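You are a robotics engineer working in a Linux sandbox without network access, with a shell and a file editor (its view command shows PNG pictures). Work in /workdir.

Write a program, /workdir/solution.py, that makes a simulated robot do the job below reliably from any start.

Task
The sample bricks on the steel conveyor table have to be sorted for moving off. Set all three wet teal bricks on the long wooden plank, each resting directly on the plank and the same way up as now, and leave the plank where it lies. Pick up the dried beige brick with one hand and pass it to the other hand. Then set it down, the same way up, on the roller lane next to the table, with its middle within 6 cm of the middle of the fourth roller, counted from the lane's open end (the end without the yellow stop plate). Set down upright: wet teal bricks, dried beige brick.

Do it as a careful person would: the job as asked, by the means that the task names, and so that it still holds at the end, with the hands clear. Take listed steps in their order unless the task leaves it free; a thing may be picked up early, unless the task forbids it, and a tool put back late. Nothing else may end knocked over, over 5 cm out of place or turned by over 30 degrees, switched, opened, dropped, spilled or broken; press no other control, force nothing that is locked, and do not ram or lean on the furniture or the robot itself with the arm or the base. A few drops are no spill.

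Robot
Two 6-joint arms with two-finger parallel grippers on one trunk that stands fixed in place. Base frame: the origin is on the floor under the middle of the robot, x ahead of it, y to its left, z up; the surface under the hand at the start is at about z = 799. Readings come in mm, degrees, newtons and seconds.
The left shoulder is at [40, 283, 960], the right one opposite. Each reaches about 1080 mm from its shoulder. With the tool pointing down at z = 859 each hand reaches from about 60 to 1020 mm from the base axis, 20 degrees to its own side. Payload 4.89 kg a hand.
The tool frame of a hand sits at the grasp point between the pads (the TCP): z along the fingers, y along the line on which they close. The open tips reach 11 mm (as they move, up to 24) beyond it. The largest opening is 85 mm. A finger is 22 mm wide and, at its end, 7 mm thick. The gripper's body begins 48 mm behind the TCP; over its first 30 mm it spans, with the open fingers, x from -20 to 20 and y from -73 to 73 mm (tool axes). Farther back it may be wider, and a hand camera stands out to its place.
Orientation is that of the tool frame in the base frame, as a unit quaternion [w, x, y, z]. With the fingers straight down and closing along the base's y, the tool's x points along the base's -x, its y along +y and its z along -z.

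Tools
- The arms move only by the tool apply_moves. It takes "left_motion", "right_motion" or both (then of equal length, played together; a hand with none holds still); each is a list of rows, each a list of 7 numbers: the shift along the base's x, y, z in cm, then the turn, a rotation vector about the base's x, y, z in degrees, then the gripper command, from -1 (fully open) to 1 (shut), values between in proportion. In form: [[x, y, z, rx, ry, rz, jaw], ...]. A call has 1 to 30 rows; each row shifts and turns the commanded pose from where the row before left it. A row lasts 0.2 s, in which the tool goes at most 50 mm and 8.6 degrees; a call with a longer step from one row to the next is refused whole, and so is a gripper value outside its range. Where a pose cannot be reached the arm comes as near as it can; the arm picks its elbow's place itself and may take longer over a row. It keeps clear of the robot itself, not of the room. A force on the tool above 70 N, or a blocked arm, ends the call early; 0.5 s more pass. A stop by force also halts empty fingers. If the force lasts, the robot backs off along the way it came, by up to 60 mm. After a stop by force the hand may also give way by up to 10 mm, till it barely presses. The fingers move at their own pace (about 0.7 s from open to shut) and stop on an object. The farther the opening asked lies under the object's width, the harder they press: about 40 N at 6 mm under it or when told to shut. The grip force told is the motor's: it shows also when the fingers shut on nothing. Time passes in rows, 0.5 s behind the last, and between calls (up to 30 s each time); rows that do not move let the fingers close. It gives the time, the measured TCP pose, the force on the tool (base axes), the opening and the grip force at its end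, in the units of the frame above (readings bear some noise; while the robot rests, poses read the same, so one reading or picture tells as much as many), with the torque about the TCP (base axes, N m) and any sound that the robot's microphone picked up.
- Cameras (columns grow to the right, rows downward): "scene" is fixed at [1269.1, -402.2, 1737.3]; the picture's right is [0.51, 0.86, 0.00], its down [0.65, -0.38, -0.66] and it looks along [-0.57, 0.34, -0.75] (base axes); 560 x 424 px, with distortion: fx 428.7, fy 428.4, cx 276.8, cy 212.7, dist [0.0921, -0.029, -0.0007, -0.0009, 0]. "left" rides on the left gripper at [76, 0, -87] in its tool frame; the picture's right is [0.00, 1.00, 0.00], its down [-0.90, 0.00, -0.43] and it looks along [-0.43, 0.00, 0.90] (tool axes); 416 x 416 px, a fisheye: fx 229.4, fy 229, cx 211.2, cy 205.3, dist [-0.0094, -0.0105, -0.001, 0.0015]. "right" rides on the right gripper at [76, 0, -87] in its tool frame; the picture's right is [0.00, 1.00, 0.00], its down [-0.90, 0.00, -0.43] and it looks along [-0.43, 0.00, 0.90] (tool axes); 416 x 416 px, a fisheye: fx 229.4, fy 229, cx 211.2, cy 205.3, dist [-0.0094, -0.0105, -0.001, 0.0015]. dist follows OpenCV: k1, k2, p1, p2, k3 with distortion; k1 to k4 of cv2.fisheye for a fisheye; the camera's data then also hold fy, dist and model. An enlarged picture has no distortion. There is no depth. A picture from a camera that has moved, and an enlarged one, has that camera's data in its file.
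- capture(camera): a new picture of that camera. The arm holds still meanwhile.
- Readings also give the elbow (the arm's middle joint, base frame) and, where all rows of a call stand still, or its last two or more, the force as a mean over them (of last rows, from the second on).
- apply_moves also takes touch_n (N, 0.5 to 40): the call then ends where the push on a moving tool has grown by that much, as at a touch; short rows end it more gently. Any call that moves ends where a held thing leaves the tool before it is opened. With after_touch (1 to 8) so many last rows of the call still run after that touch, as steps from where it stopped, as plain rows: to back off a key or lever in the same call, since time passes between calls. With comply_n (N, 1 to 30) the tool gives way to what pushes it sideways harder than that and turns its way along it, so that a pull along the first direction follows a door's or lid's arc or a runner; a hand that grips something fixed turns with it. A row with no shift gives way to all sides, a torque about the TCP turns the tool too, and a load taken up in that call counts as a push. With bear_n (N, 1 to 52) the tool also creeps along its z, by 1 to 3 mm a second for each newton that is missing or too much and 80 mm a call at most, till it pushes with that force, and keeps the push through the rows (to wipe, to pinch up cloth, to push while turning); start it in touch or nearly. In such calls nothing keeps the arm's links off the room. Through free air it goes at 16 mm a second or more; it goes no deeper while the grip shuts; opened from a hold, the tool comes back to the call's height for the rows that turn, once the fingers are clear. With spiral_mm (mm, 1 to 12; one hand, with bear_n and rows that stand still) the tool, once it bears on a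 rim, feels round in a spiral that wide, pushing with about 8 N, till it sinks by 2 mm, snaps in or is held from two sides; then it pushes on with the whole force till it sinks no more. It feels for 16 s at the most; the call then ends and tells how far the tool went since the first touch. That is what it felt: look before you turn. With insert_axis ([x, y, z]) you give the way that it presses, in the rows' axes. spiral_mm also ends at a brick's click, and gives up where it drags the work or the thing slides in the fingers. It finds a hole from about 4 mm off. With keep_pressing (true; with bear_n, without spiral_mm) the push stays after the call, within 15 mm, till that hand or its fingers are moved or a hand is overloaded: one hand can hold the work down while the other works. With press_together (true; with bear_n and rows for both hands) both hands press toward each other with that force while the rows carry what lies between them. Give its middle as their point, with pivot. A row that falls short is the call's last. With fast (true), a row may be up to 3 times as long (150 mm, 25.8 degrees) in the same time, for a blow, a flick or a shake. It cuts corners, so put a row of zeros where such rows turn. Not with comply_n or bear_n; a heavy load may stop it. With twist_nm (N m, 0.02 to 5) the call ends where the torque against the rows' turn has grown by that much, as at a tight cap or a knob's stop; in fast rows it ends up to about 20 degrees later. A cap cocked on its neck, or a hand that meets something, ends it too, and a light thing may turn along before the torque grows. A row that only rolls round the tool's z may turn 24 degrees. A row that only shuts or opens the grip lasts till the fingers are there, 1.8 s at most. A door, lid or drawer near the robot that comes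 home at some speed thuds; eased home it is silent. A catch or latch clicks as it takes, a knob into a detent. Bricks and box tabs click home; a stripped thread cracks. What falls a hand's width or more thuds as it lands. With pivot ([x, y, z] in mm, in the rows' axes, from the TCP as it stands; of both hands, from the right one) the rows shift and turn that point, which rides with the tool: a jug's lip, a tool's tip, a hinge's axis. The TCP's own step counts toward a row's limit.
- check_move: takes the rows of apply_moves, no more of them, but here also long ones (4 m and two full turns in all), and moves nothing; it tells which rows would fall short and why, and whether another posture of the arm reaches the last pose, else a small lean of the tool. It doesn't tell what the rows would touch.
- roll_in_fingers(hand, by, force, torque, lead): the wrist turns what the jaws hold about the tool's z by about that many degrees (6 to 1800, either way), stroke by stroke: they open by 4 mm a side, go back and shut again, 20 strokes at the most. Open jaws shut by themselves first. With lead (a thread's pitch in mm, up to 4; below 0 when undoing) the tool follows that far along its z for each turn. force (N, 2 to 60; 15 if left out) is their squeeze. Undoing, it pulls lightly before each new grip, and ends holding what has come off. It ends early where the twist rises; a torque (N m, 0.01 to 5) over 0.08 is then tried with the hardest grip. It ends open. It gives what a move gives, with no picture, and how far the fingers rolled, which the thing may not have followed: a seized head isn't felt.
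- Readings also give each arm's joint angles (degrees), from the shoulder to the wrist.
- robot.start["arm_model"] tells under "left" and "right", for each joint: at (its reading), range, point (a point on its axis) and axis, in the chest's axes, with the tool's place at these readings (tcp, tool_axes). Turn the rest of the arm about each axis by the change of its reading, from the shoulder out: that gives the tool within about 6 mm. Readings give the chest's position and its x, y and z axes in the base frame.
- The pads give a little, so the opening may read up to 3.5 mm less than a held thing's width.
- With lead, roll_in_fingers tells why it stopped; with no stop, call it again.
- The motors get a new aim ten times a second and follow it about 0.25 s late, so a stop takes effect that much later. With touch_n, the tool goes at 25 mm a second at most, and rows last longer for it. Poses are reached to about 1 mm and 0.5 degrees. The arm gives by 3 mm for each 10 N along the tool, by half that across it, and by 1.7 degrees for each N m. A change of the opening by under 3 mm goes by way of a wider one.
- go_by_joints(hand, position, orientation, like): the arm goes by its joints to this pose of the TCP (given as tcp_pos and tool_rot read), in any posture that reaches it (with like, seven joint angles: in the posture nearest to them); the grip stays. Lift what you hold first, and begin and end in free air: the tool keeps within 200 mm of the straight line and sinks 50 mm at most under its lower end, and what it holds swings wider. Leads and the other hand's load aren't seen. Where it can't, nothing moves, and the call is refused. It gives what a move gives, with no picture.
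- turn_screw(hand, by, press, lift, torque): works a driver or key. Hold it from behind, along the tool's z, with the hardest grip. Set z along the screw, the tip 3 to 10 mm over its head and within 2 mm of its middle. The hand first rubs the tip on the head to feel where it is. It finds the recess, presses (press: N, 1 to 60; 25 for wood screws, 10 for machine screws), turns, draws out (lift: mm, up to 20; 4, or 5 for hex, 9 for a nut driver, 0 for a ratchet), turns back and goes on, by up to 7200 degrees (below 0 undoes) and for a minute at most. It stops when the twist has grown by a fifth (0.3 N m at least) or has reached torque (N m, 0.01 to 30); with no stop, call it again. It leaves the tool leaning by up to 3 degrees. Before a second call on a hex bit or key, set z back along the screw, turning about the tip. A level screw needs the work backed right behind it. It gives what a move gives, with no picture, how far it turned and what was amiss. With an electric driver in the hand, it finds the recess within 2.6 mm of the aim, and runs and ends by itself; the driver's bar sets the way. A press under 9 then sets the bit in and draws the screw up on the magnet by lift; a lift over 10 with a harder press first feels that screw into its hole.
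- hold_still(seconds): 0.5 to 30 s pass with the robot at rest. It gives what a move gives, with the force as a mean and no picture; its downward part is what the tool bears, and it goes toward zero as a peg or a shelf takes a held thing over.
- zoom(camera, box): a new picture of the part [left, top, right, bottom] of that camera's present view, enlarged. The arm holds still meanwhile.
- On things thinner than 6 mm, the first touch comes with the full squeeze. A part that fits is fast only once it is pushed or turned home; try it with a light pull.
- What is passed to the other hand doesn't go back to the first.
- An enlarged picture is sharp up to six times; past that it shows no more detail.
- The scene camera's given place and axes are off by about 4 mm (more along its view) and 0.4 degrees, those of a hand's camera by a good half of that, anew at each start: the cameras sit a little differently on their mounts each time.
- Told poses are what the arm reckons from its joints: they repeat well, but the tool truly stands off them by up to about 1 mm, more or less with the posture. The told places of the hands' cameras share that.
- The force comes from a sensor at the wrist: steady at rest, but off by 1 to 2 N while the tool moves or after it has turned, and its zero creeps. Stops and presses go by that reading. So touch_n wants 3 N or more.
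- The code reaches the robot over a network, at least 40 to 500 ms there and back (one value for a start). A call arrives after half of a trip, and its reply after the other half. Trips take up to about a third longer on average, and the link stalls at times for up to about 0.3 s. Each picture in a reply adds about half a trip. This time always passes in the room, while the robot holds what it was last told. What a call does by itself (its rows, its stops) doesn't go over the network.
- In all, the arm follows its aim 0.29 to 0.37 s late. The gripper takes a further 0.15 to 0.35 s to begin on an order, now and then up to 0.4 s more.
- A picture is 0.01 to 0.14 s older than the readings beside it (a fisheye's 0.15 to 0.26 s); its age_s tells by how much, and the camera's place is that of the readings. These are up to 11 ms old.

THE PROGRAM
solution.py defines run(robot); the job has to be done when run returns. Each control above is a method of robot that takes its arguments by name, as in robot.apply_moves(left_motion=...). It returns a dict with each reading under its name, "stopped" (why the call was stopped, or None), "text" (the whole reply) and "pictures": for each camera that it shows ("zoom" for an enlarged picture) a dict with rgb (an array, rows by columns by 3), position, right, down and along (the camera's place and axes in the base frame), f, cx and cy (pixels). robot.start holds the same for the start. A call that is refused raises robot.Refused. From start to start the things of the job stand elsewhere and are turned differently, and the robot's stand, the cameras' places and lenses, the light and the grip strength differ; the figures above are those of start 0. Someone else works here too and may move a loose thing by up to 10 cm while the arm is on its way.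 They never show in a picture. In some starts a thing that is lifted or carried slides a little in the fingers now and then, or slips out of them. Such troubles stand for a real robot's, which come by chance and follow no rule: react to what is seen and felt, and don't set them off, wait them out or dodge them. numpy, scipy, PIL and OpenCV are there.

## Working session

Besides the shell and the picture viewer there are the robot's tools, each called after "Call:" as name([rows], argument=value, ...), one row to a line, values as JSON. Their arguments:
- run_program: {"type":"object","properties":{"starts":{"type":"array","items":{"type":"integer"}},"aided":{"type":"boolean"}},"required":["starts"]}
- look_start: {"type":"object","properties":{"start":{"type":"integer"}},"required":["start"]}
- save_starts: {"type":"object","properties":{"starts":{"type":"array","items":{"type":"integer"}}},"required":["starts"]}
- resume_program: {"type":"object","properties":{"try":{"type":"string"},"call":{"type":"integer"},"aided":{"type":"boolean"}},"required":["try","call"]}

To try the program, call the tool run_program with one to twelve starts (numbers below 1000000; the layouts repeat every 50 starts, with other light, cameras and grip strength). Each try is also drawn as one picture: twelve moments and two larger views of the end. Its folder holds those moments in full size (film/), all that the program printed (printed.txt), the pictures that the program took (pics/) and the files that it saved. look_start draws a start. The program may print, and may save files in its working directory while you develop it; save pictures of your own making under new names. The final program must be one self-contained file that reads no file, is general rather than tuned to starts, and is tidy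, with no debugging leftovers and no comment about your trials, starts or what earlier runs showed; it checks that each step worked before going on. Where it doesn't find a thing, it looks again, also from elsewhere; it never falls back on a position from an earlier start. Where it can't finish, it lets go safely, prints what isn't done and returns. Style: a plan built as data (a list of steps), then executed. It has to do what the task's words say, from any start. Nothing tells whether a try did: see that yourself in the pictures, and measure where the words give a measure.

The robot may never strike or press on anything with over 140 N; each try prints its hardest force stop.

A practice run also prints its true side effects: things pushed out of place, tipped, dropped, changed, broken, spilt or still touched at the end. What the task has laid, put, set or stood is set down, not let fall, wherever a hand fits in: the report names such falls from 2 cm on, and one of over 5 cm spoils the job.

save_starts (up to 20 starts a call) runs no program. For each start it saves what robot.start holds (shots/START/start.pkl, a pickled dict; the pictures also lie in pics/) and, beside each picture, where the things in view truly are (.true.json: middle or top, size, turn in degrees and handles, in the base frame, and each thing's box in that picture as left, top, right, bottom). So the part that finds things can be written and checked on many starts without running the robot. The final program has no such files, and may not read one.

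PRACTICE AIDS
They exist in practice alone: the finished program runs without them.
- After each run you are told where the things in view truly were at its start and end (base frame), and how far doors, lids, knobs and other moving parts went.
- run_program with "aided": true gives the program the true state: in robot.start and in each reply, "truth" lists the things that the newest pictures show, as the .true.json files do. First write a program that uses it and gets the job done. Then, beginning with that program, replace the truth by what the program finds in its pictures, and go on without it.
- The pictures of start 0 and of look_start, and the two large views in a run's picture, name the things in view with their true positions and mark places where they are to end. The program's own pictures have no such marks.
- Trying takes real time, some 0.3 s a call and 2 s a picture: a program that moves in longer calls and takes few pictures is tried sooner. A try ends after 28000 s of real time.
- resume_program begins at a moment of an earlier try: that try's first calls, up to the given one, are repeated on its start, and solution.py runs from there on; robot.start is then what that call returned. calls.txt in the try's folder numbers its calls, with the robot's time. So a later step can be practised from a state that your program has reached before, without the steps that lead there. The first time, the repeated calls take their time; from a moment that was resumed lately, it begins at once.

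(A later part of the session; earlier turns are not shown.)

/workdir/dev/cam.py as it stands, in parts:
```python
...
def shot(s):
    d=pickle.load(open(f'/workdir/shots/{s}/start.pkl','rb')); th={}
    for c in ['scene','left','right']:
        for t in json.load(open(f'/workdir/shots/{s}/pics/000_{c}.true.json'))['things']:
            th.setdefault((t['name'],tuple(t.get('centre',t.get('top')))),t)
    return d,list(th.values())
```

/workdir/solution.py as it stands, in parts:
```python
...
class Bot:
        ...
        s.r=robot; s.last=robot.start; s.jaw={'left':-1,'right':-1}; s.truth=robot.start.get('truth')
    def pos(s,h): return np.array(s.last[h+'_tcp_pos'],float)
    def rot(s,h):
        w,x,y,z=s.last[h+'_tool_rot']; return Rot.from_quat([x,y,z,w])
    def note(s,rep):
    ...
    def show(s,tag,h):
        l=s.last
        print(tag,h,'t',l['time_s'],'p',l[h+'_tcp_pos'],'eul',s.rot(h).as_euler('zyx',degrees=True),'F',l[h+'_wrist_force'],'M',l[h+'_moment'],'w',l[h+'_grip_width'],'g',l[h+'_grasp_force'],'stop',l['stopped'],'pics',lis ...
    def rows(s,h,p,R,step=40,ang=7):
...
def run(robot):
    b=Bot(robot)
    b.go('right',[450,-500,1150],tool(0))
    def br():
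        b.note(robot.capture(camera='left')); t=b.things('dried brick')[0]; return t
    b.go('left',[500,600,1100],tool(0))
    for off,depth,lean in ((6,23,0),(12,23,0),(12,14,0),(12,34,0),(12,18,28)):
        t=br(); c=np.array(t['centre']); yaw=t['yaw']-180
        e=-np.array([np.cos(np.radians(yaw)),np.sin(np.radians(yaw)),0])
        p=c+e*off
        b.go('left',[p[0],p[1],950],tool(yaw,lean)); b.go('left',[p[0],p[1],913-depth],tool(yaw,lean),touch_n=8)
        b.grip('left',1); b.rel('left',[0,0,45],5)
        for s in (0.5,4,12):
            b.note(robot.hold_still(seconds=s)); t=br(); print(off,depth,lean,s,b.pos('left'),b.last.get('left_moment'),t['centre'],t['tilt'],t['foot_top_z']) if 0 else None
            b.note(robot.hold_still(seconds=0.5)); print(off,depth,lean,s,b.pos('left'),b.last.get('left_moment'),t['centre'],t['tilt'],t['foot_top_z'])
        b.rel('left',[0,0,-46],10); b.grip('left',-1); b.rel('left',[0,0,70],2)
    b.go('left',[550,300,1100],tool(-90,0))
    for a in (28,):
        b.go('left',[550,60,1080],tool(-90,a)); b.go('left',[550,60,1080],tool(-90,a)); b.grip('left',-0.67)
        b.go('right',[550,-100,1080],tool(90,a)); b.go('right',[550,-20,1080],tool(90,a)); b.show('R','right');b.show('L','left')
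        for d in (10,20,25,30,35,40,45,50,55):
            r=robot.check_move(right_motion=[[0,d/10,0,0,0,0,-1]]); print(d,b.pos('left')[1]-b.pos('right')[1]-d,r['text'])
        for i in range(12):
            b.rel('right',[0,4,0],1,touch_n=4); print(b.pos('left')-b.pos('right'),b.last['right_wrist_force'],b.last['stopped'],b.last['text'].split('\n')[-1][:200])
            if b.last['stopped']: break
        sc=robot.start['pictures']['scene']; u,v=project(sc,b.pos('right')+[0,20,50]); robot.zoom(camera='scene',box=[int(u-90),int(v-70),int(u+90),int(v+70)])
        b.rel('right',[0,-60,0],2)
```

View /workdir/dev/v.png

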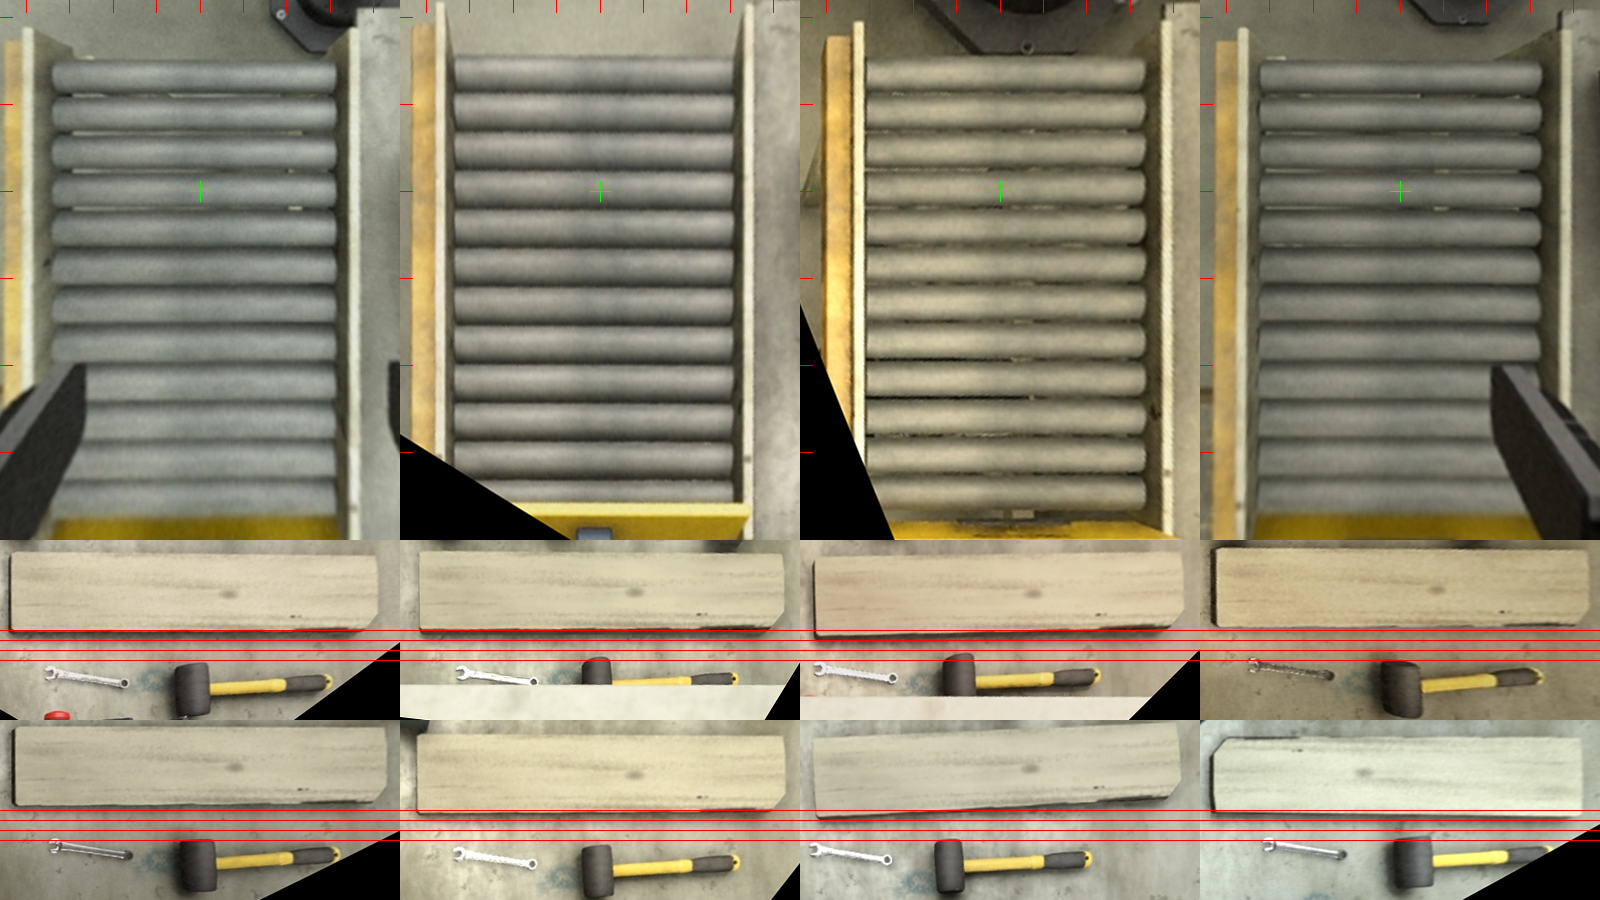

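```bash
cd /workdir; cat > dev/aided.py <<'E'
import pickle
import numpy as np
from scipy.spatial.transform import Rotation
np.set_printoptions(precision=1,suppress=True,linewidth=200)
TABLE=800.0
WET=np.array([254.,76.,120.]); DRY=np.array([239.,71.,113.]); PLANK=np.array([740.,160.,22.])
SIDE={'left':1,'right':-1}
def turn(pose): return Rotation.from_euler('ZXY',np.asarray(pose,float)[...,3:],degrees=True)
FLIP=Rotation.from_euler('y',180,degrees=True)
def wrap(a,half=180): return (a+half)%(2*half)-half
def spare_reach(hand,pose):
    pose=np.asarray(pose,float); axes=(turn(pose)*FLIP).as_matrix(); z=axes[...,2]
    w=pose[...,:3]-242*z-[60,420*SIDE[hand],960]
    az=np.arctan2(w[...,1],w[...,0])+SIDE[hand]*np.arcsin(134/np.maximum(np.hypot(w[...,0],w[...,1]),135))
    n=np.stack([-np.sin(az),np.cos(az),0*az],-1); a=np.cross(z,n); s=np.linalg.norm(a,axis=-1)
    w=w-100*a/s[...,None]; w=w-n*(w*n).sum(-1)[...,None]; d=np.linalg.norm(w,axis=-1)
    ok=(s>0.35)&(np.abs(pose[...,3]-np.degrees(az))<160)&(np.abs(pose[...,3])<172)&(d>250)
    return np.where(ok,817-d,-1000.)
def gap(a,sa,b,sb):
    d=a[...,:2]-b[...,:2]; ta,tb=np.radians(a[...,2]),np.radians(b[...,2]); c,s=np.abs(np.cos(ta-tb)),np.abs(np.sin(ta-tb)); out=[]
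    for t,own,oth in((ta,sa,sb),(tb,sb,sa)):
        out+=[np.abs(d[...,0]*np.cos(t)+d[...,1]*np.sin(t))-(own[0]+oth[0]*c+oth[1]*s)/2,
              np.abs(d[...,1]*np.cos(t)-d[...,0]*np.sin(t))-(own[1]+oth[0]*s+oth[1]*c)/2]
    return np.maximum.reduce(np.broadcast_arrays(*out))
def unit(deg): return np.array([np.cos(np.radians(deg)),np.sin(np.radians(deg))])
def low_route(start,goal,size,obstacles):
    outs=[start]+[start+[*(d*unit(a)),0] for a in(start[2],start[2]+180,start[2]+90,start[2]-90,0,45,-45) for d in(30,70,120,180)]
    ins=[goal]+[goal+[*(d*unit(a)),0] for a in(goal[2],goal[2]+180,180) for d in(60,120,200)]
    routes=np.array([[start,a,b,goal] for a in outs for b in ins if min(a[0],b[0])>min(start[0],goal[0])-35 and max(a[0],b[0])<max(start[0],goal[0])+5])
    t=np.linspace(0,1,25)[:,None]; pts=routes[:,:-1,None]*(1-t)+routes[:,1:,None]*t
    slack=np.full(len(routes),99.)
    for o,s in obstacles:
        need=np.minimum(25,gap(start,size,o,s)-2+0.15*np.linalg.norm(pts[...,:2]-start[:2],axis=-1))
        slack=np.minimum(slack,(gap(pts,size,o,s)-need).min((1,2)))
    cost=np.linalg.norm(np.diff(routes*[1,1,2],axis=1),axis=-1).sum(1)+1e4*(slack<0)
    i=cost.argmin()
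    return (routes[i],cost[i]) if slack[i]>=0 else (None,0)
def grip_pose(pose,size,lean,off=0.):
    depth=22-0.15*abs(lean); p=np.array(pose,float)
    p[:3]+=turn(p).apply([-off,0,size[2]/2-depth]); p[5]-=lean; return p
def slots(plank,fixed,n):
    out=[]
    for rank,th in enumerate((35,45,60,90)):
        s_,c_=np.sin(np.radians(th)),np.cos(np.radians(th)); across=(WET[0]*s_+WET[1]*c_)/2; along=(WET[0]*c_+WET[1]*s_)/2
        pitch=(WET[1]+42)/s_; shift=max(0,across-PLANK[1]/2-22)
        a=unit(plank[2]); nrm=unit(plank[2]+90); nrm=nrm*np.sign(nrm[0])
        for sg in(1,-1):
            lim=PLANK[0]/2-along-8; ss=np.arange(-lim,lim,10.); free=[]
            for s in ss:
                g=np.array([*(plank[:2]+s*a-shift*nrm),wrap(plank[2]+sg*th,90)])
                if any(gap(g,WET,o,sz)<30 for o,sz in fixed): continue
                r=max(spare_reach('left',grip_pose([g[0],g[1],TABLE+105,g[2],0,0],WET,l)) for l in(0,12,24))
                if r>20: free.append((s,g))
            for s,g in free:
                room,last=0,-1e9
                for s2,_ in free:
                    if abs(s2-s)>=pitch and s2-last>=pitch: room+=1; last=s2
                if room>=n-1: out.append((rank*250.,g))
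    return out
def plan_carry(hand,brick,size,goals,obstacles):
    opts=[]
    for c,g in goals:
        if any(gap(g,size,o,s)<26 for o,s in obstacles): continue
        for y0 in(wrap(brick[2]),wrap(brick[2]+180)):
            for y1 in(wrap(g[2]),wrap(g[2]+180)):
                if abs(y1-y0)>130: continue
                for lean in(0,12,-12,24,-24):
                    r=spare_reach(hand,[grip_pose([*brick[:2],TABLE+105,y0,0,0],size,lean),grip_pose([*g[:2],TABLE+105,y1,0,0],size,lean)]).min()
                    if r>20:
                        opts.append((c+3*abs(lean)+0.5*abs(y0)+0.5*abs(y1),np.array([*brick[:2],y0]),np.array([*g[:2],y1]),lean)); break
    opts.sort(key=lambda o:o[0]+np.linalg.norm((o[2]-o[1])*[1,1,2]))
    best=None
    for c,a,b,lean in opts:
        if best and c+np.linalg.norm((b-a)*[1,1,2])>best[0]: break
        r,l=low_route(a,b,size,obstacles)
        if r is not None and spare_reach(hand,[grip_pose([*p[:2],TABLE+105,p[2],0,0],size,lean) for p in r]).min()>15 and (not best or c+l<best[0]): best=(c+l,r,lean,False)
    if not best and opts: c,a,b,lean=opts[0]; best=(c+5000,np.array([a,b]),lean,True)
    return best
class Job:
    def __init__(s,robot):
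        s.r=robot; s.now=dict(robot.start); s.jaw={'left':-1.,'right':-1.}; s.log=[]; s.truth=robot.start['truth']
    def note(s,rep): s.now.update(rep); return rep
    def pose(s,h):
        w,x,y,z=s.now[h+'_tool_rot']; return np.r_[s.now[h+'_tcp_pos'],(Rotation.from_quat([x,y,z,w])*FLIP.inv()).as_euler('ZXY',degrees=True)]
    def show(s,tag,h):
        l=s.now; M=turn(s.pose(h)).inv().apply(l[h+'_moment'])
        print(f"{l['time_s']:.0f}",tag,h[0],s.pose(h),'F',l[h+'_wrist_force'],'My %.2f'%M[1],'w',l[h+'_grip_width'],'g',l[h+'_grasp_force'],(l['stopped'] or '')[:90])
    def move(s,paths,speed=40.,**k):
        P={h:np.array([s.pose(h),*p],float) for h,p in paths.items()}
        seg=np.max([np.maximum(np.linalg.norm(np.diff(p[:,:3],axis=0),axis=1),5.5*np.linalg.norm(np.diff(p[:,3:],axis=0),axis=1)) for p in P.values()],0)+1e-6
        at=np.r_[0,np.cumsum(seg)]; n=int(np.ceil(at[-1]/speed))+(0 if k else 2)
        v=np.ones(n) if k else np.minimum(1,np.minimum(np.arange(1,n+1),np.arange(n,0,-1))/3.); t=np.r_[0,np.cumsum(v)]/v.sum()*at[-1]
        rows={}
        for h,p in P.items():
            q=np.stack([np.interp(t,at,c) for c in p.T],1); R=turn(q)
            rows[h]=np.c_[np.diff(q[:,:3],axis=0)/10,(R[1:]*R[:-1].inv()).as_rotvec(degrees=True),np.full(n,s.jaw[h])].tolist()
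        for i in range(0,n,30):
            s.note(s.r.apply_moves(**{h+'_motion':r[i:i+30] for h,r in rows.items()},**k))
            if s.now['stopped']: print('STOP',s.now['stopped']); return False
        return True
    def grip(s,h,v): s.jaw[h]=v; s.note(s.r.apply_moves(**{h+'_motion':[[0,0,0,0,0,0,v]]*2}))
    def look(s,cam,tag):
        rep=s.r.capture(camera=cam); s.log.append(dict(tag=tag,cam=cam,pic=rep['pictures'][cam],truth=rep['truth'],pose={h:s.pose(h) for h in SIDE},t=s.now['time_s'],width={h:s.now[h+'_grip_width'] for h in SIDE})); return rep['truth']
    def state(s,tag,cams=('scene',)):
        tr=[]
        for c in cams: tr+=[t for t in s.look(c,tag) if t not in tr]
        f=lambda n,o=0:[np.array([*t['centre'][:2],t['yaw']+o]) for t in tr if t['name']==n]
        print('   ',tag,[(t['name'][:3],t['centre'],t['yaw'],t['tilt']) for t in tr if 'brick' in t['name'] or 'plank' in t['name']])
        return f('wet brick'),f('dried brick'),f('wooden plank',90),tr
    def pick(s,h,b,size,lean,off=0.):
        for tries in range(3):
            g=grip_pose([b[0],b[1],TABLE+size[2]/2,b[2],0,0],size,lean,off)
            hi=np.r_[b[:2],1040,b[2],0,0]; cur=s.pose(h); cur[2]=max(cur[2],1040)
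            s.move({h:[cur,hi]}); tr=s.look(h,'above'); s.move({h:[g+[0,0,48,0,0,0]]}); tr=s.look(h,'close')
            t=min([t for t in tr if t.get('size',[0])[0]==size[0]],key=lambda t:np.linalg.norm(t['centre'][:2]-b[:2]))
            if np.linalg.norm(t['centre'][:2]-b[:2])>2.5 or abs(wrap(t['yaw']-b[2],90))>1.5:
                print('MOVED',b,t); s.move({h:[hi]}); return False
            break
        if not s.move({h:[g]},speed=5,touch_n=7): s.show('blocked',h); s.move({h:[hi]}); return False
        s.grip(h,1); s.show('gripped',h); return True
    def put(s,h,z):
        p=s.pose(h); p[2]=z-25; s.move({h:[p]},speed=5,touch_n=12); s.show('touch',h); s.grip(h,-1)
        p=s.pose(h); s.move({h:[p+[0,0,60,0,0,0],p+[0,0,110,0,0,0]]})
    def carry(s,h,plan,size,top):
        _,route,lean,high=plan; print('carry',route.tolist(),lean,high)
        if not s.pick(h,route[0],size,lean): return False
        z=TABLE+size[2]/2+(165 if high else 42); way=[grip_pose([p[0],p[1],z,p[2],0,0],size,lean) for p in route]
        ok=s.move({h:way[:1]},speed=12); s.show('lifted',h); s.tell(h,size)
        ok=ok and s.move({h:way[1:]},speed=25); s.show('carried',h); s.tell(h,size)
        if not ok: s.grip(h,-1); s.move({h:[s.pose(h)+[0,0,100,0,0,0]]}); return False
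        s.put(h,way[-1][2]-z+top+size[2]/2); return True
    def tell(s,h,size):
        tr=s.look(h,'held'); p=s.pose(h)
        t=min([t for t in tr if t.get('size',[0])[0]==size[0]],key=lambda t:np.linalg.norm(t['centre']-p[:3]),default=None)
        if t: print('    in hand',turn([0,0,0,p[3],0,0]).inv().apply(t['centre']-p[:3]),'tilt',t['tilt'],t['foot_top_z'])
def tilted(xy,yaw,tilt,low):
    z=low+DRY[0]/2*abs(np.sin(np.radians(tilt)))+DRY[2]/2*np.cos(np.radians(tilt)); return np.array([xy[0],xy[1],z,yaw,0,tilt])
def other(p): return np.array([*p[:3],p[3]+180,0,-p[5]])
def run(robot):
    j=Job(robot)
    try: work(j)
    finally: pickle.dump(j.log,open('log.pkl','wb'))
def work(j):
    up=[j.pose(h)+[0,0,60,0,0,0] for h in SIDE]
    j.move({'left':[up[0],[640,150,1270,20,0,0]],'right':[up[1],[600,-350,1200,0,0,0]]}); j.look('left','survey'); tr=j.look('right','survey')
    r4=[t for t in tr if t['name']=='fourth lane roller'][0]['centre']; lane=(np.array([r4[0]+70,r4[1],0]),np.array([540,360]))
    j.move({'left':[[640,600,1270,-20,0,0]],'right':[[330,-450,1200,0,0,0]]})
    wet,dry,plank,tr=j.state('survey',('left','scene')); 
    w0=np.mean(wet,0)
    for it in range(6):
        if it: 
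            j.move({'left':[[640,300,1270,0,0,0]]}); wet,dry,plank,tr=j.state('state',('left','scene'))
        plank=plank[0]; on=[abs(t['centre'][2]-882)<3 and t['tilt']<2 for t in tr if t['name']=='wet brick']
        todo=[w for w,o in zip(wet,on) if not o]
        if not todo: break
        fixed=[(w,WET) for w,o in zip(wet,on) if o]+[(dry[0],DRY)]
        goals=slots(plank,fixed,len(todo))
        plans=[plan_carry('left',w,WET,goals,fixed+[lane]+[(o,WET) for o in todo if o is not w]) for w in todo]
        j.carry('left',min([p for p in plans if p],key=lambda p:p[0]),WET,TABLE+22)
    spot=np.array([min(w0[0],plank[0]-250),r4[1]+430,-90.])
    for it in range(3):
        if j.carry('left',plan_carry('left',dry[0],DRY,[(0,spot)],[(w,WET) for w in wet]+[lane]),DRY,TABLE): break
        j.move({'left':[[640,300,1270,0,0,0]]}); wet,dry,plank,tr=j.state('state',('left','scene'))
    wet,dry,plank,tr=j.state('staged',('left',)); b=np.array([*dry[0][:2],-90+wrap(dry[0][2]+90,90)])
    if not j.pick('left',b,DRY,28,28): return
    e=unit(b[2]); way=[]
    for t in np.linspace(0,30,7)[1:]:
        r=np.radians(t); xy=b[:2]+e*(DRY[0]/2*(1-np.cos(r))+DRY[2]/2*np.sin(r)); way.append(grip_pose(tilted(xy,b[2],t,TABLE+t/10),DRY,28,28))
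    B=tilted(xy,b[2],30,TABLE+30); way.append(grip_pose(B,DRY,28,28))
    ok=j.move({'left':way},speed=12); j.show('tilted','left'); j.tell('left',DRY)
    if not ok: return
    G=grip_pose(other(B),DRY,28,10); back=turn(other(B)).apply([-0.3,0,1])
    print('reach',spare_reach('right',G))
    j.move({'right':[G+[0,-120,130,0,0,28],G+[*(back*55),0,0,0]]}); j.look('right','take'); j.look('scene','take')
    ok=j.move({'right':[G]},speed=5,touch_n=6); j.show('in','right'); j.show('in','left')
    if not ok: return
    j.grip('right',1); j.show('both','right'); j.show('both','left')
    L,R=j.pose('left'),j.pose('right'); mid=(L[:3]+R[:3])/2; ax=turn(B).apply([0,1,0]); wl,wr=[],[]
    for t in np.linspace(0,-40,9)[1:]:
        Q=Rotation.from_rotvec(ax*t,degrees=True)
        wl.append(np.r_[mid+Q.apply(L[:3]-mid),L[3:5],L[5]+t]); wr.append(np.r_[mid+Q.apply(R[:3]-mid),R[3:5],R[5]-t])
    j.move({'left':wl,'right':wr},speed=15); j.show('rocked','right'); j.show('rocked','left'); j.tell('right',DRY); j.look('scene','both')
    j.grip('left',-1); j.show('alone','right'); j.show('alone','left')
    L=j.pose('left'); z=(turn(L)*FLIP).apply([0,0,1]); j.move({'left':[L+[*(-60*z),0,0,0],[450,450,1200,0,0,0]]}); j.show('alone','right'); j.tell('right',DRY)
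    xy=j.pose('right')[:2]
    way=[grip_pose(tilted(xy,b[2]+180,10,TABLE+48),DRY,28,10),grip_pose(tilted([r4[0],r4[1]+330],0,10,TABLE+48),DRY,28,10),grip_pose(tilted(r4,0,10,TABLE+48),DRY,28,10)]
    ok=j.move({'right':way},speed=25); j.show('over lane','right'); j.tell('right',DRY)
    if not ok: return
    j.move({'right':[grip_pose(tilted(r4,0,t,TABLE+6),DRY,28,10) for t in(10,5,0)]},speed=10); j.show('level','right')
    j.put('right',j.pose('right')[2]-6)
    j.move({'right':[[600,-350,1200,0,0,0]]}); j.state('end',('right','scene'))
E
cat > dev/plantest.py <<'E'
import sys,time; sys.path.insert(0,'dev')
from aided import *; from cam import shot
for s in range(30):
    d,tr=shot(s); t0=time.time()
    f=lambda n,o=0:[np.array([*t['centre'][:2],t['yaw']+o]) for t in tr if t['name']==n]
    todo,dry,plank=f('wet brick'),f('dried brick'),f('wooden plank',90)[0]; r4=[t for t in tr if t['name']=='fourth lane roller'][0]['centre']; lane=(np.array([r4[0]+70,r4[1],0]),np.array([540,360]))
    w0=np.mean(todo,0); fixed=[(dry[0],DRY)]; out=[]
    while todo:
        goals=slots(plank,fixed,len(todo))
        plans=[plan_carry('left',w,WET,goals,fixed+[lane]+[(o,WET) for o in todo if o is not w]) for w in todo]
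        i=min(range(len(todo)),key=lambda i:plans[i][0] if plans[i] else 1e9); p=plans[i]
        if not p: out.append('FAIL'); break
        todo.pop(i); fixed.append((p[1][-1],WET)); out.append(f"{p[1][-1].round().astype(int)} l{p[2]}{' HIGH' if p[3] else ''}")
    spot=np.array([min(w0[0],plank[0]-250),r4[1]+430,-90.]); p=plan_carry('left',dry[0],DRY,[(0,spot)],fixed[1:]+[lane])
    print(s,plank[:2],out,'dry',p and (p[2],p[3]),'%.1fs'%(time.time()-t0))
E
python3 dev/plantest.py; cp dev/aided.py solution.py
```

```text
0 [889. 250.] ['[887 274 -55] l0', '[887  14 -55] l12', '[887 464 -55] l0 HIGH'] dry (0, False) 1.4s
1 [795. 300.] ['[793 114 -55] l0', '[793 324 -55] l0', '[793 514 -55] l0 HIGH'] dry (0, False) 0.7s
2 [830. 425.] ['[828 239 -55] l0', '[828 639 125] l0', '[828 429 -55] l0 HIGH'] dry (0, False) 1.2s
3 [903. 379.] ['[901 195  55] l0', '[901 405  55] l0', '[ 888  574 -135] l0'] dry (0, False) 1.4s
4 [830. 438.] ['[828 622  55] l0', '[828 222  55] l0', '[828 412  55] l0'] dry (0, False) 1.0s
5 [955. 300.] ['[953 324 -55] l12', '[953 124 -55] l24', '[953 514 -55] l12 HIGH'] dry (0, False) 1.8s
6 [820. 493.] ['[818 259 -55] l0', '[818 659 -55] l0', '[805 468 135] l0'] dry (0, False) 1.5s
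7 [880. 353.] ['[878 137  55] l0', '[878 377  55] l0', '[878 567  55] l0 HIGH'] dry (0, False) 1.9s
8 [817. 242.] ['[818  56  56] l0', '[815 266  56] l0', '[811 476  56] l0'] dry (0, False) 0.9s
9 [988. 300.] ['[961 214 -30] l12', '[961  84 -30] l24', '[986 384 -55] l24 HIGH'] dry (0, False) 1.5s
10 [785. 314.] ['[780 500 -54] l0', '[787 100 -54] l0', '[783 290 126] l0'] dry (0, False) 0.9s
11 [937. 374.] ['[935 398 -54] l0', '[938 178 -54] l12', '[931 588 -54] l12 HIGH'] dry (0, False) 1.7s
12 [830. 397.] ['[828 201 -55] l0', '[828 401 -55] l0', '[828 601 -55] l0 HIGH'] dry (0, False) 1.1s
13 [880. 261.] ['[878 285  55] l0', '[878  85  55] l12', '[878 475  55] l0'] dry (0, False) 0.9s
14 [795. 380.] ['[794 356 -53] l0', '[801 146 -53] l0', '[786 576 -53] l0'] dry (0, False) 1.0s
15 [880. 268.] ['[878 282  55] l0', '[878  82  55] l12', '[878 472  55] l0 HIGH'] dry (0, False) 0.6s
16 [836. 336.] ['[833 360 -52] l0', '[844 140 -52] l0', '[823 549 -52] l0 HIGH'] dry (0, False) 1.2s
17 [780. 217.] ['[778 241 -55] l0', '[778  41 -55] l0', '[778 431 -55] l0 HIGH'] dry (0, False) 2.0s
18 [830. 480.] ['[828 244 -55] l0', '[828 644 -55] l0', '[828 434 -55] l0'] dry (0, False) 1.0s
19 [830. 347.] ['[828 321  55] l0', '[828 111  55] l0', '[828 511  55] l0'] dry (0, False) 0.7s
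20 [823. 307.] ['[828 493  53] l0', '[813  73  53] l0', '[820 273  53] l0'] dry (0, False) 1.0s
21 [830. 358.] ['[828 382  55] l0', '[828 122  55] l0', '[828 572  55] l0'] dry (0, False) 0.8s
22 [800. 387.] ['[805 573 -57] l0', '[797 363 -57] l0', '[790 153 123] l0'] dry (0, False) 0.8s
23 [965. 350.] ['[963 534 -55] l24', '[963 114 -55] l24', '[963 344 -55] l12'] dry (0, False) 0.9s
24 [830. 226.] ['[828  20  55] l0', '[828 210  55] l0', '[828 400  55] l0'] dry (0, False) 0.9s
25 [780. 181.] ['[778 365 -55] l0', '[778 -45 -55] l0', '[778 175 -55] l0'] dry (0, False) 0.8s
26 [920. 250.] ['[918 474 -55] l0', '[918  14 -55] l24', '[918 284 -55] l0'] dry (0, False) 1.2s
27 [830. 204.] ['[828 198  55] l0', '[828   8  55] l0', '[828 388  55] l0'] dry (0, False) 0.6s
28 [780. 170.] ['[778 144  55] l0', '[778 -46  55] l0', '[778 334  55] l0'] dry (0, False) 0.9s
29 [794. 342.] ['[782 159 -58] l0', '[793 368 -58] l0', '[803 558 -58] l0 HIGH'] dry (0, False) 1.3s
```

```bash
cd /workdir; python3 - <<'E'
s=open('dev/aided.py').read()
a=s.index('def low_route'); b=s.index('def grip_pose')
s=s[:a]+'''from scipy.sparse import coo_matrix
from scipy.sparse.csgraph import dijkstra
class Routes:
    STEP=np.array([14.,14.,6.]); WEIGHT=np.array([1.,1.,1.6])
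    def __init__(s,start,size,obstacles,low,high):
        s.start,s.size,s.obstacles=start,size,obstacles
        lo=np.floor((np.minimum(np.r_[low,start[2]-132],start)-start)/s.STEP).astype(int); hi=np.ceil((np.maximum(np.r_[high,start[2]+132],start)-start)/s.STEP).astype(int)
        s.lo=lo; s.grid=start+np.stack(np.meshgrid(*[np.arange(a,b+1) for a,b in zip(lo,hi)],indexing='ij'),-1)*s.STEP
        room=s.room(s.grid); s.shape=room.shape; idx=np.arange(room.size).reshape(s.shape)
        toll=np.where(room>=0,1+2*np.clip(1-room/20,0,1),np.inf); E=[]
        for d in((1,0,0),(0,1,0),(1,1,0),(1,-1,0),(0,0,1),(1,0,1),(1,0,-1),(0,1,1),(0,1,-1)):
            A=tuple(slice(max(0,-k),n-max(0,k)) for k,n in zip(d,s.shape)); B=tuple(slice(max(0,k),n-max(0,-k)) for k,n in zip(d,s.shape))
            w=(toll[A]+toll[B])/2*np.linalg.norm(d*s.STEP*s.WEIGHT); ok=np.isfinite(w); E.append((w[ok],idx[A][ok],idx[B][ok]))
        w,i,j=map(np.concatenate,zip(*E))
        s.cost,s.before=dijkstra(coo_matrix((w,(i,j)),shape=(room.size,)*2).tocsr(),False,idx[tuple(-lo)],True)
    def room(s,p):
        away=np.linalg.norm(p[...,:2]-s.start[:2],axis=-1); r=np.full(away.shape,99.)
        for o,sz in s.obstacles: r=np.minimum(r,gap(p,s.size,o,sz)-np.minimum(22,gap(s.start,s.size,o,sz)-2+0.08*away))
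        return r
    def node(s,g):
        return np.ravel_multi_index(np.round((g-s.start)/s.STEP).astype(int)-s.lo,s.shape,mode='clip')
    def length(s,g): return s.cost[s.node(g)]
    def to(s,g):
        n=s.node(g); pts=[g]
        while n>=0: pts.append(s.grid.reshape(-1,3)[n]); n=s.before[n]
        pts=np.array(pts[::-1]); room=s.room(pts); keep=[0]
        while keep[-1]<len(pts)-1:
            i=keep[-1]
            keep.append(next(k for k in range(len(pts)-1,i,-1) if k==i+1 or s.room(np.linspace(pts[i],pts[k],40)).min()>=min(room[i:k+1].min(),15)-1))
        return pts[keep]
'''+s[b:]
a=s.index('def plan_carry'); b=s.index('class Job')
s=s[:a]+'''def carries(hand,brick,size,goals,obstacles,xmin):
    goals=[(c,g) for c,g in goals if all(gap(g,size,o,s)>=28 for o,s in obstacles)]
    if not goals: return []
    G=np.array([g for c,g in goals]+[brick]); R=Routes(brick,size,obstacles,[xmin,G[:,1].min()-80],[G[:,0].max(),G[:,1].max()+80]); out=[]
    for c,g in goals:
        for dy in(wrap(g[2]-brick[2]),wrap(g[2]-brick[2]+180)):
            if abs(dy)>130: continue
            e=np.r_[g[:2],brick[2]+dy]; l=R.length(e); high=not np.isfinite(l)
            out.append((c+(5000+np.linalg.norm(e-brick) if high else l),e,high))
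    out.sort(key=lambda o:o[0]); res=[]
    for c,e,high in out:
        if any(np.abs(e-r[1][-1]).max()<45 and abs(e[2]-r[1][-1][2])<30 for r in res): continue
        route=np.array([brick,e]) if high else R.to(e); mid=(brick[2]+e[2])/2; opts=[]
        for y in(wrap(mid),wrap(mid+180)):
            r=route+[0,0,y-mid]
            for lean in(0,12,-12,24,-24):
                if spare_reach(hand,[grip_pose([*p[:2],TABLE+z,p[2],0,0],size,lean) for p in r for z in(60,230 if high else 105)]).min()>18: opts.append((3*abs(lean)+0.5*abs(y),r,lean)); break
        if opts:
            x,r,lean=min(opts,key=lambda o:o[0]); res.append((c+x,r,lean,high))
        if len(res)==4: break
    return res
def plan_carry(*a): return min(carries(*a),key=lambda p:p[0],default=None)
def plan_load(todo,plank,fixed,xmin,high_ok=False):
    if not todo: return []
    goals=slots(plank,fixed,len(todo))
    opts=[(p,i) for i,w in enumerate(todo) for p in carries('left',w,WET,goals,fixed+[(o,WET) for o in todo if o is not w],xmin) if high_ok or not p[3]]
    for p,i in sorted(opts,key=lambda o:o[0][0]):
        rest=plan_load(todo[:i]+todo[i+1:],plank,fixed+[(p[1][-1],WET)],xmin,high_ok)
        if rest is not None: return [p]+rest
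'''+s[b:]
s=s.replace('''        goals=slots(plank,fixed,len(todo))
        plans=[plan_carry('left',w,WET,goals,fixed+[lane]+[(o,WET) for o in todo if o is not w]) for w in todo]
        j.carry('left',min([p for p in plans if p],key=lambda p:p[0]),WET,TABLE+22)''','''        j.carry('left',(plan_load(todo,plank,fixed+[lane],xmin) or plan_load(todo,plank,fixed+[lane],xmin,True))[0],WET,TABLE+22)''')
s=s.replace("    w0=np.mean(wet,0)\n","    w0=np.mean(wet,0); xmin=min(w[0] for w in wet+dry)-30\n").replace("for w in wet]+[lane]),DRY","for w in wet]+[lane],xmin),DRY")
open('dev/aided.py','w').write(s)
E
cat > dev/plantest.py <<'E'
import sys,time; sys.path.insert(0,'dev')
from aided import *; from cam import shot
for s in range(30):
    d,tr=shot(s); t0=time.time()
    f=lambda n,o=0:[np.array([*t['centre'][:2],t['yaw']+o]) for t in tr if t['name']==n]
    todo,dry,plank=f('wet brick'),f('dried brick'),f('wooden plank',90)[0]; r4=[t for t in tr if t['name']=='fourth lane roller'][0]['centre']; lane=(np.array([r4[0]+70,r4[1],0]),np.array([540,360]))
    w0=np.mean(todo,0); fixed=[(dry[0],DRY),lane]; xmin=min(w[0] for w in todo+dry)-30
    P=plan_load(todo,plank,fixed,xmin) or plan_load(todo,plank,fixed,xmin,True)
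    out=[f"{p[1][-1].round().astype(int)} n{len(p[1])} l{p[2]}{' HIGH' if p[3] else ''}" for p in P]
    spot=np.array([min(w0[0],plank[0]-250),r4[1]+430,-90.]); p=plan_carry('left',dry[0],DRY,[(0,spot)],[(p[1][-1],WET) for p in P]+[lane],xmin)
    print(s,out,'dry',p and (len(p[1]),p[2],p[3]),'%.1fs'%(time.time()-t0))
E
python3 dev/plantest.py; cp dev/aided.py solution.py
```

```text
0 ['[887 264 -55] n2 l0', '[887  14 -55] n4 l12', '[887 474 -55] n5 l0'] dry (2, 0, False) 1.1s
1 ['[793 114 -55] n2 l0', '[793 514 125] n3 l0', '[793 324 -55] n6 l0'] dry (3, 0, False) 0.8s
2 ['[828 419 -55] n2 l0', '[805 101   0] n2 l0', '[805 221   0] n2 l0'] dry (2, 0, False) 1.1s
3 ['[901 195  55] n2 l0', '[901 405  55] n2 l0', '[ 901  605 -125] n4 l0'] dry (2, 0, False) 1.0s
4 ['[828 622  55] n2 l0', '[828 222  55] n2 l0', '[828 412  55] n3 l0'] dry (2, 0, False) 0.9s
5 ['[953 324 -55] n2 l12', '[953 124 -55] n2 l24', '[953 534 -55] n7 l12'] dry (2, 0, False) 1.0s
6 ['[818 259 -55] n3 l0', '[818 659 -55] n3 l0', '[818 469 -55] n5 l0'] dry (3, 0, False) 1.0s
7 ['[878 147  55] n3 l0', '[878 377  55] n2 l0', '[878 567  55] n4 l0'] dry (3, 0, False) 0.9s
8 ['[818  56  56] n2 l0', '[815 256  56] n2 l0', '[811 476  56] n2 l0'] dry (3, 0, False) 0.8s
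9 ['[961 214 -30] n2 l12', '[961  74 -30] n3 l24', '[986 464  55] n6 l24'] dry (3, 0, False) 3.3s
10 ['[780 500 -54] n2 l0', '[783 300 -54] n2 l0', '[787  80 -54] n2 l0'] dry (3, 0, False) 0.8s
11 ['[935 378 -54] n2 l0', '[939 168 -54] n2 l12', '[931 588 -54] n5 l12'] dry (2, 0, False) 1.1s
12 ['[828 201 -55] n2 l0', '[828 611 125] n5 l0', '[828 401 -55] n7 l0'] dry (3, 0, False) 1.3s
13 ['[878 285  55] n3 l0', '[878  65  55] n3 l24', '[878 475  55] n5 l0'] dry (2, 0, False) 1.1s
14 ['[787 566  57] n2 l0', '[801 146  57] n2 l0', '[794 356  57] n3 l0'] dry (2, 0, False) 0.8s
15 ['[878 282  55] n3 l0', '[878  82  55] n3 l12', '[878 472  55] n4 l0'] dry (3, 0, False) 0.7s
16 ['[833 360 -52] n2 l0', '[845 130 -52] n3 l0', '[822 569 -52] n5 l0'] dry (2, 0, False) 0.9s
17 ['[778  31 -55] n3 l0', '[778 241 -55] n3 l0', '[778 441 -55] n7 l0'] dry (2, 0, False) 0.7s
18 ['[828 244 -55] n3 l0', '[828 644 -55] n3 l0', '[828 454 -55] n3 l0'] dry (3, 0, False) 0.8s
19 ['[828 321  55] n2 l0', '[828 111  55] n3 l0', '[828 521  55] n2 l0'] dry (3, 0, False) 0.7s
20 ['[828 493  53] n2 l0', '[820 283  53] n3 l0', '[813  73  53] n3 l0'] dry (2, 0, False) 0.8s
21 ['[828 382  55] n4 l0', '[828 122  55] n3 l0', '[828 572  55] n5 l0'] dry (3, 0, False) 0.9s
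22 ['[805 573 -57] n2 l0', '[797 363 -57] n2 l0', '[790 153 -57] n2 l0'] dry (3, 0, False) 0.7s
23 ['[963 534 -55] n3 l24', '[963 114 -55] n2 l24', '[963 334 -55] n3 l12'] dry (2, 0, False) 0.8s
24 ['[828  40 -55] n3 l0', '[828 250 -55] n3 l0', '[828 460 -55] n6 l0'] dry (3, 0, False) 1.0s
25 ['[778 385 -55] n2 l0', '[778 -35 -55] n4 l0', '[778 175 -55] n4 l0'] dry (2, 0, False) 0.8s
26 ['[918 464 -55] n2 l0', '[918  14 -55] n2 l24', '[918 254 -55] n3 l0'] dry (3, 0, False) 0.9s
27 ['[828 208 -55] n3 l0', '[828  18 -55] n2 l0', '[828 398 -55] n6 l0'] dry (3, 0, False) 0.8s
28 ['[778 -36  55] n2 l0', '[778 154  55] n4 l0', '[778 354  55] n2 l0'] dry (2, 0, False) 0.9s
29 ['[782 159 -58] n2 l0', '[793 368 -58] n2 l0', '[804 578 122] n7 l0'] dry (2, 0, False) 1.0s
```

Call:
run_program(starts=[1,9], aided=true)

```text
start 1: the program crashed; ended at 121 s after 88 calls; force stops 5, the hardest at 70 N; side effects: none; picture: runs/005_start1/film.png
truly, at the start (base frame, mm): wet brick middle [535.0, 350.0, 860.0], turned 0.0 degrees; wooden plank middle [795.0, 300.0, 811.0], turned 0.0 degrees; wet brick middle [535.0, -10.0, 860.0], turned 0.0 degrees; wet brick middle [549.0, 188.0, 860.0], turned -20.0 degrees; dried brick middle [598.0, 611.0, 856.0], turned 117.0 degrees; roller lane top [570.0, -330.0, 800.0], turned -90.0 degrees; second lane roller middle [519.0, -330.0, 780.0], turned to 0.0 degrees (shut 0.0, open 360.0); first lane roller middle [475.0, -330.0, 780.0], turned to 0.0 degrees (shut 0.0, open 360.0); third lane roller middle [563.0, -330.0, 780.0], turned to 0.0 degrees (shut 0.0, open 360.0); fourth lane roller middle [607.0, -330.0, 780.0], turned to 0.0 degrees (shut 0.0, open 360.0); fifth lane roller middle [651.0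, -330.0, 780.0], turned to 0.0 degrees (shut 0.0, open 360.0); sixth lane roller middle [695.0, -330.0, 780.0], turned to 0.0 degrees (shut 0.0, open 360.0); seventh lane roller middle [739.0, -330.0, 780.0], turned to 0.0 degrees (shut 0.0, open 360.0)
truly, at the end (base frame, mm): wet brick middle [549.0, 353.0, 860.0], turned -6.0 degrees; wooden plank middle [795.0, 300.0, 811.0], turned 0.0 degrees; wet brick middle [535.0, -10.0, 860.0], turned 0.0 degrees; wet brick middle [545.0, 192.0, 860.0], turned -20.0 degrees; dried brick middle [598.0, 611.0, 856.0], turned 117.0 degrees; roller lane top [570.0, -330.0, 800.0], turned -90.0 degrees
truly, parts that move: second lane roller turns from 0 (shut) to 360 (open) degrees: 0 at the start, 0 to 0 on the way, 0 at the end; first lane roller turns from 0 (shut) to 360 (open) degrees: 0 at the start, 0 to 0 on the way, 0 at the end; third lane roller turns from 0 (shut) to 360 (open) degrees: 0 at the start, 0 to 0 on the way, 0 at the end; fourth lane roller turns from 0 (shut) to 360 (open) degrees: 0 at the start, 0 to 0 on the way, 0 at the end; fifth lane roller turns from 0 (shut) to 360 (open) degrees: 0 at the start, 0 to 0 on the way, 0 at the end; sixth lane roller turns from 0 (shut) to 360 (open) degrees: 0 at the start, 0 to 0 on the way, 0 at the end; seventh lane roller turns from 0 (shut) to 360 (open) degrees: 0 at the start, 0 to 0 on the way, 0 at the end
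, 856.0], 117.0, 0)]
carry [[528.0, 352.0, 0.0], [793.0280149004354, 323.8282142060417, -55.0]] 0 False
94 gripped l [528.3 351.7 897.8  -0.   -0.2  -0.3] F [2.5, -2.6, 0.1] My -0.08 w 76.0 g 19.4 
STOP stopped in row 6 (left hand): the force on the tool passed its limit at 70 N (the readings are from after the stop); the commanded pose is now the measured one
96 lifted l [526.  353.4 910.3   0.1  -0.1   0.2] F [-1.5, 0.1, -6.3] My 0.15 w 76.0 g 19.7 stopped in row 6 (left hand): the force on the tool passed its limit at 70 N (the readings
    in hand [ -2.    0.6 -50.3] tilt 0 [800.0, 920.0]
96 carried l [526.  353.4 910.3   0.1  -0.1   0.2] F [-1.5, 0.1, -6.3] My 0.15 w 76.0 g 19.7 stopped in row 6 (left hand): the force on the tool passed its limit at 70 N (the readings
    in hand [ -2.    0.6 -50.3] tilt 0 [800.0, 920.0]
    state [('wet', [524.0, 354.0, 860.0], 0.0, 0), ('woo', [795.0, 300.0, 811.0], 0.0, 0), ('wet', [535.0, -10.0, 860.0], 0.0, 0), ('wet', [545.0, 192.0, 860.0], -20.0, 0), ('dri', [598.0, 611.0, 856.0], 117.0, 0)]
carry [[524.0, 354.0, 0.0], [793.0280149004354, 323.8282142060417, -55.0]] 0 False
113 gripped l [524.2 353.4 898.    0.1  -0.1  -0.2] F [1.9, -1.2, 0.4] My -0.16 w 76.0 g 19.9 
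115 lifted l [522.9 354.8 928.    0.1   0.3   0.6] F [0.1, 1.1, -35.6] My 0.07 w 76.0 g 20.1 
    in hand [ -2.9   0.2 -68. ] tilt 0 [800.0, 920.0]
STOP stopped in row 6 (left hand): the held thing left the tool; the commanded pose is now the measured one
116 carried l [576.6 348.3 949.1 -10.7   0.1  -1. ] F [-1.2, 0.3, 1.8] My -0.11 w 49.2 g 2.2 stopped in row 6 (left hand): the held thing left the tool; the commanded pose is now the 
    in hand [-28.   -0.5 -89.1] tilt 0 [800.0, 920.0]
Traceback (most recent call last):
  File "solution.py", line 169, in run
    try: work(j)
         ~~~~^^^
  File "solution.py", line 188, in work
    if j.carry('left',plan_carry('left',dry[0],DRY,[(0,spot)],[(w,WET) for w in wet]+[lane],xmin),DRY,TABLE): break
       ~~~~~~~^^^^^^^^^^^^^^^^^^^^^^^^^^^^^^^^^^^^^^^^^^^^^^^^^^^^^^^^^^^^^^^^^^^^^^^^^^^^^^^^^^^^^^^^^^^^^^
  File "solution.py", line 153, in carry
    _,route,lean,high=plan; print('carry',route.tolist(),lean,high)
    ^^^^^^^^^^^^^^^^^
TypeError: cannot unpack non-iterable NoneType object

start 9: the program crashed; ended at 159 s after 91 calls; force stops 2, the hardest at 70 N; side effects: none; picture: runs/005_start9/film.png
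truly, at the start (base frame, mm): wet brick middle [721.0, 218.0, 860.0], turned -178.0 degrees; wooden plank middle [988.0, 300.0, 811.0], turned 0.0 degrees; wet brick middle [728.0, -10.0, 860.0], turned 0.0 degrees; wet brick middle [693.0, 92.0, 860.0], turned 177.0 degrees; dried brick middle [763.0, 596.0, 856.0], turned 159.0 degrees; roller lane top [620.0, -330.0, 800.0], turned -90.0 degrees; fourth lane roller middle [657.0, -330.0, 780.0], turned to 0.0 degrees (shut 0.0, open 360.0); third lane roller middle [613.0, -330.0, 780.0], turned to 0.0 degrees (shut 0.0, open 360.0); fifth lane roller middle [701.0, -330.0, 780.0], turned to 0.0 degrees (shut 0.0, open 360.0); second lane roller middle [569.0, -330.0, 780.0], turned to 0.0 degrees (shut 0.0, open 360.0); sixth lane roller middle [745.0, -330.0, 780.0], turned to 0.0 degrees (shut 0.0, open 360.0); first lane roller middle [525.0, -330.0, 780.0], turned to 0.0 degrees (shut 0.0, open 360.0); seventh lane roller middle [789.0, -330.0, 780.0], turned to 0.0 degrees (shut 0.0, open 360.0); eighth lane roller middle [833.0, -330.0, 780.0], turned to 0.0 degrees (shut 0.0, open 360.0); ninth lane roller middle [877.0, -330.0, 780.0], turned to 0.0 degrees (shut 0.0, open 360.0); tenth lane roller middle [921.0, -330.0, 780.0], turned to 0.0 degrees (shut 0.0, open 360.0)
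truly, at the end (base frame, mm): wet brick middle [749.0, 214.0, 860.0], turned 177.0 degrees; wooden plank middle [988.0, 300.0, 811.0], turned 0.0 degrees; wet brick middle [728.0, -10.0, 860.0], turned 0.0 degrees; wet brick middle [693.0, 92.0, 860.0], turned 177.0 degrees; dried brick middle [763.0, 596.0, 856.0], turned 159.0 degrees; roller lane top [620.0, -330.0, 800.0], turned -90.0 degrees
truly, parts that move: fourth lane roller turns from 0 (shut) to 360 (open) degrees: 0 at the start, 0 to 0 on the way, 0 at the end; third lane roller turns from 0 (shut) to 360 (open) degrees: 0 at the start, 0 to 0 on the way, 0 at the end; fifth lane roller turns from 0 (shut) to 360 (open) degrees: 0 at the start, 0 to 0 on the way, 0 at the end; second lane roller turns from 0 (shut) to 360 (open) degrees: 0 at the start, 0 to 0 on the way, 0 at the end; sixth lane roller turns from 0 (shut) to 360 (open) degrees: 0 at the start, 0 to 0 on the way, 0 at the end; first lane roller turns from 0 (shut) to 360 (open) degrees: 0 at the start, 0 to 0 on the way, 0 at the end; seventh lane roller turns from 0 (shut) to 360 (open) degrees: 0 at the start, 0 to 0 on the way, 0 at the end; eighth lane roller turns from 0 (shut) to 360 (open) degrees: 0 at the start, 0 to 0 on the way, 0 at the end
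.2] F [0.2, -1.2, 0.0] My -0.04 w 75.9 g 22.8 
STOP stopped in row 6 (left hand): the force on the tool passed its limit at 70 N (the readings are from after the stop); the commanded pose is now the measured one
128 lifted l [753.  214.5 917.2  -2.9   0.2 -11.4] F [0.1, 0.3, -3.5] My 0.09 w 75.9 g 21.9 stopped in row 6 (left hand): the force on the tool passed its limit at 70 N (the readings
    in hand [ -2.   -0.6 -57.2] tilt 0 [800.0, 920.0]
128 carried l [753.  214.5 917.2  -2.9   0.2 -11.4] F [0.1, 0.3, -3.5] My 0.09 w 75.9 g 21.9 stopped in row 6 (left hand): the force on the tool passed its limit at 70 N (the readings
    in hand [ -2.   -0.6 -57.2] tilt 0 [800.0, 920.0]
    state [('wet', [751.0, 214.0, 860.0], 177.0, 0), ('woo', [988.0, 300.0, 811.0], 0.0, 0), ('wet', [728.0, -10.0, 860.0], 0.0, 0), ('wet', [693.0, 92.0, 860.0], 177.0, 0), ('dri', [763.0, 596.0, 856.0], 159.0, 0)]
carry [[751.0, 214.0, -3.0], [961.0147737193763, 214.4089653438087, -30.0]] 12 False
152 gripped l [751.4 214.6 900.   -2.9  -0.  -12.1] F [-0.5, 0.7, 0.1] My -0.04 w 75.9 g 23.1 
STOP stopped in row 5 (left hand): the force on the tool passed its limit at 70 N (the readings are from after the stop); the commanded pose is now the measured one
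154 lifted l [751.2 214.3 905.8  -2.9  -0.1 -11.6] F [1.2, -0.5, -5.1] My 0.12 w 75.9 g 23.2 stopped in row 5 (left hand): the force on the tool passed its limit at 70 N (the readings
    in hand [ -2.2  -0.4 -45.8] tilt 0 [800.0, 920.0]
154 carried l [751.2 214.3 905.8  -2.9  -0.1 -11.6] F [1.2, -0.5, -5.1] My 0.12 w 75.9 g 23.2 stopped in row 5 (left hand): the force on the tool passed its limit at 70 N (the readings
    in hand [ -2.2  -0.4 -45.8] tilt 0 [800.0, 920.0]
Traceback (most recent call last):
  File "solution.py", line 169, in run
    try: work(j)
         ~~~~^^^
  File "solution.py", line 188, in work
    if j.carry('left',plan_carry('left',dry[0],DRY,[(0,spot)],[(w,WET) for w in wet]+[lane],xmin),DRY,TABLE): break
       ~~~~~~~^^^^^^^^^^^^^^^^^^^^^^^^^^^^^^^^^^^^^^^^^^^^^^^^^^^^^^^^^^^^^^^^^^^^^^^^^^^^^^^^^^^^^^^^^^^^^^
  File "solution.py", line 153, in carry
    _,route,lean,high=plan; print('carry',route.tolist(),lean,high)
    ^^^^^^^^^^^^^^^^^
TypeError: cannot unpack non-iterable NoneType object
```

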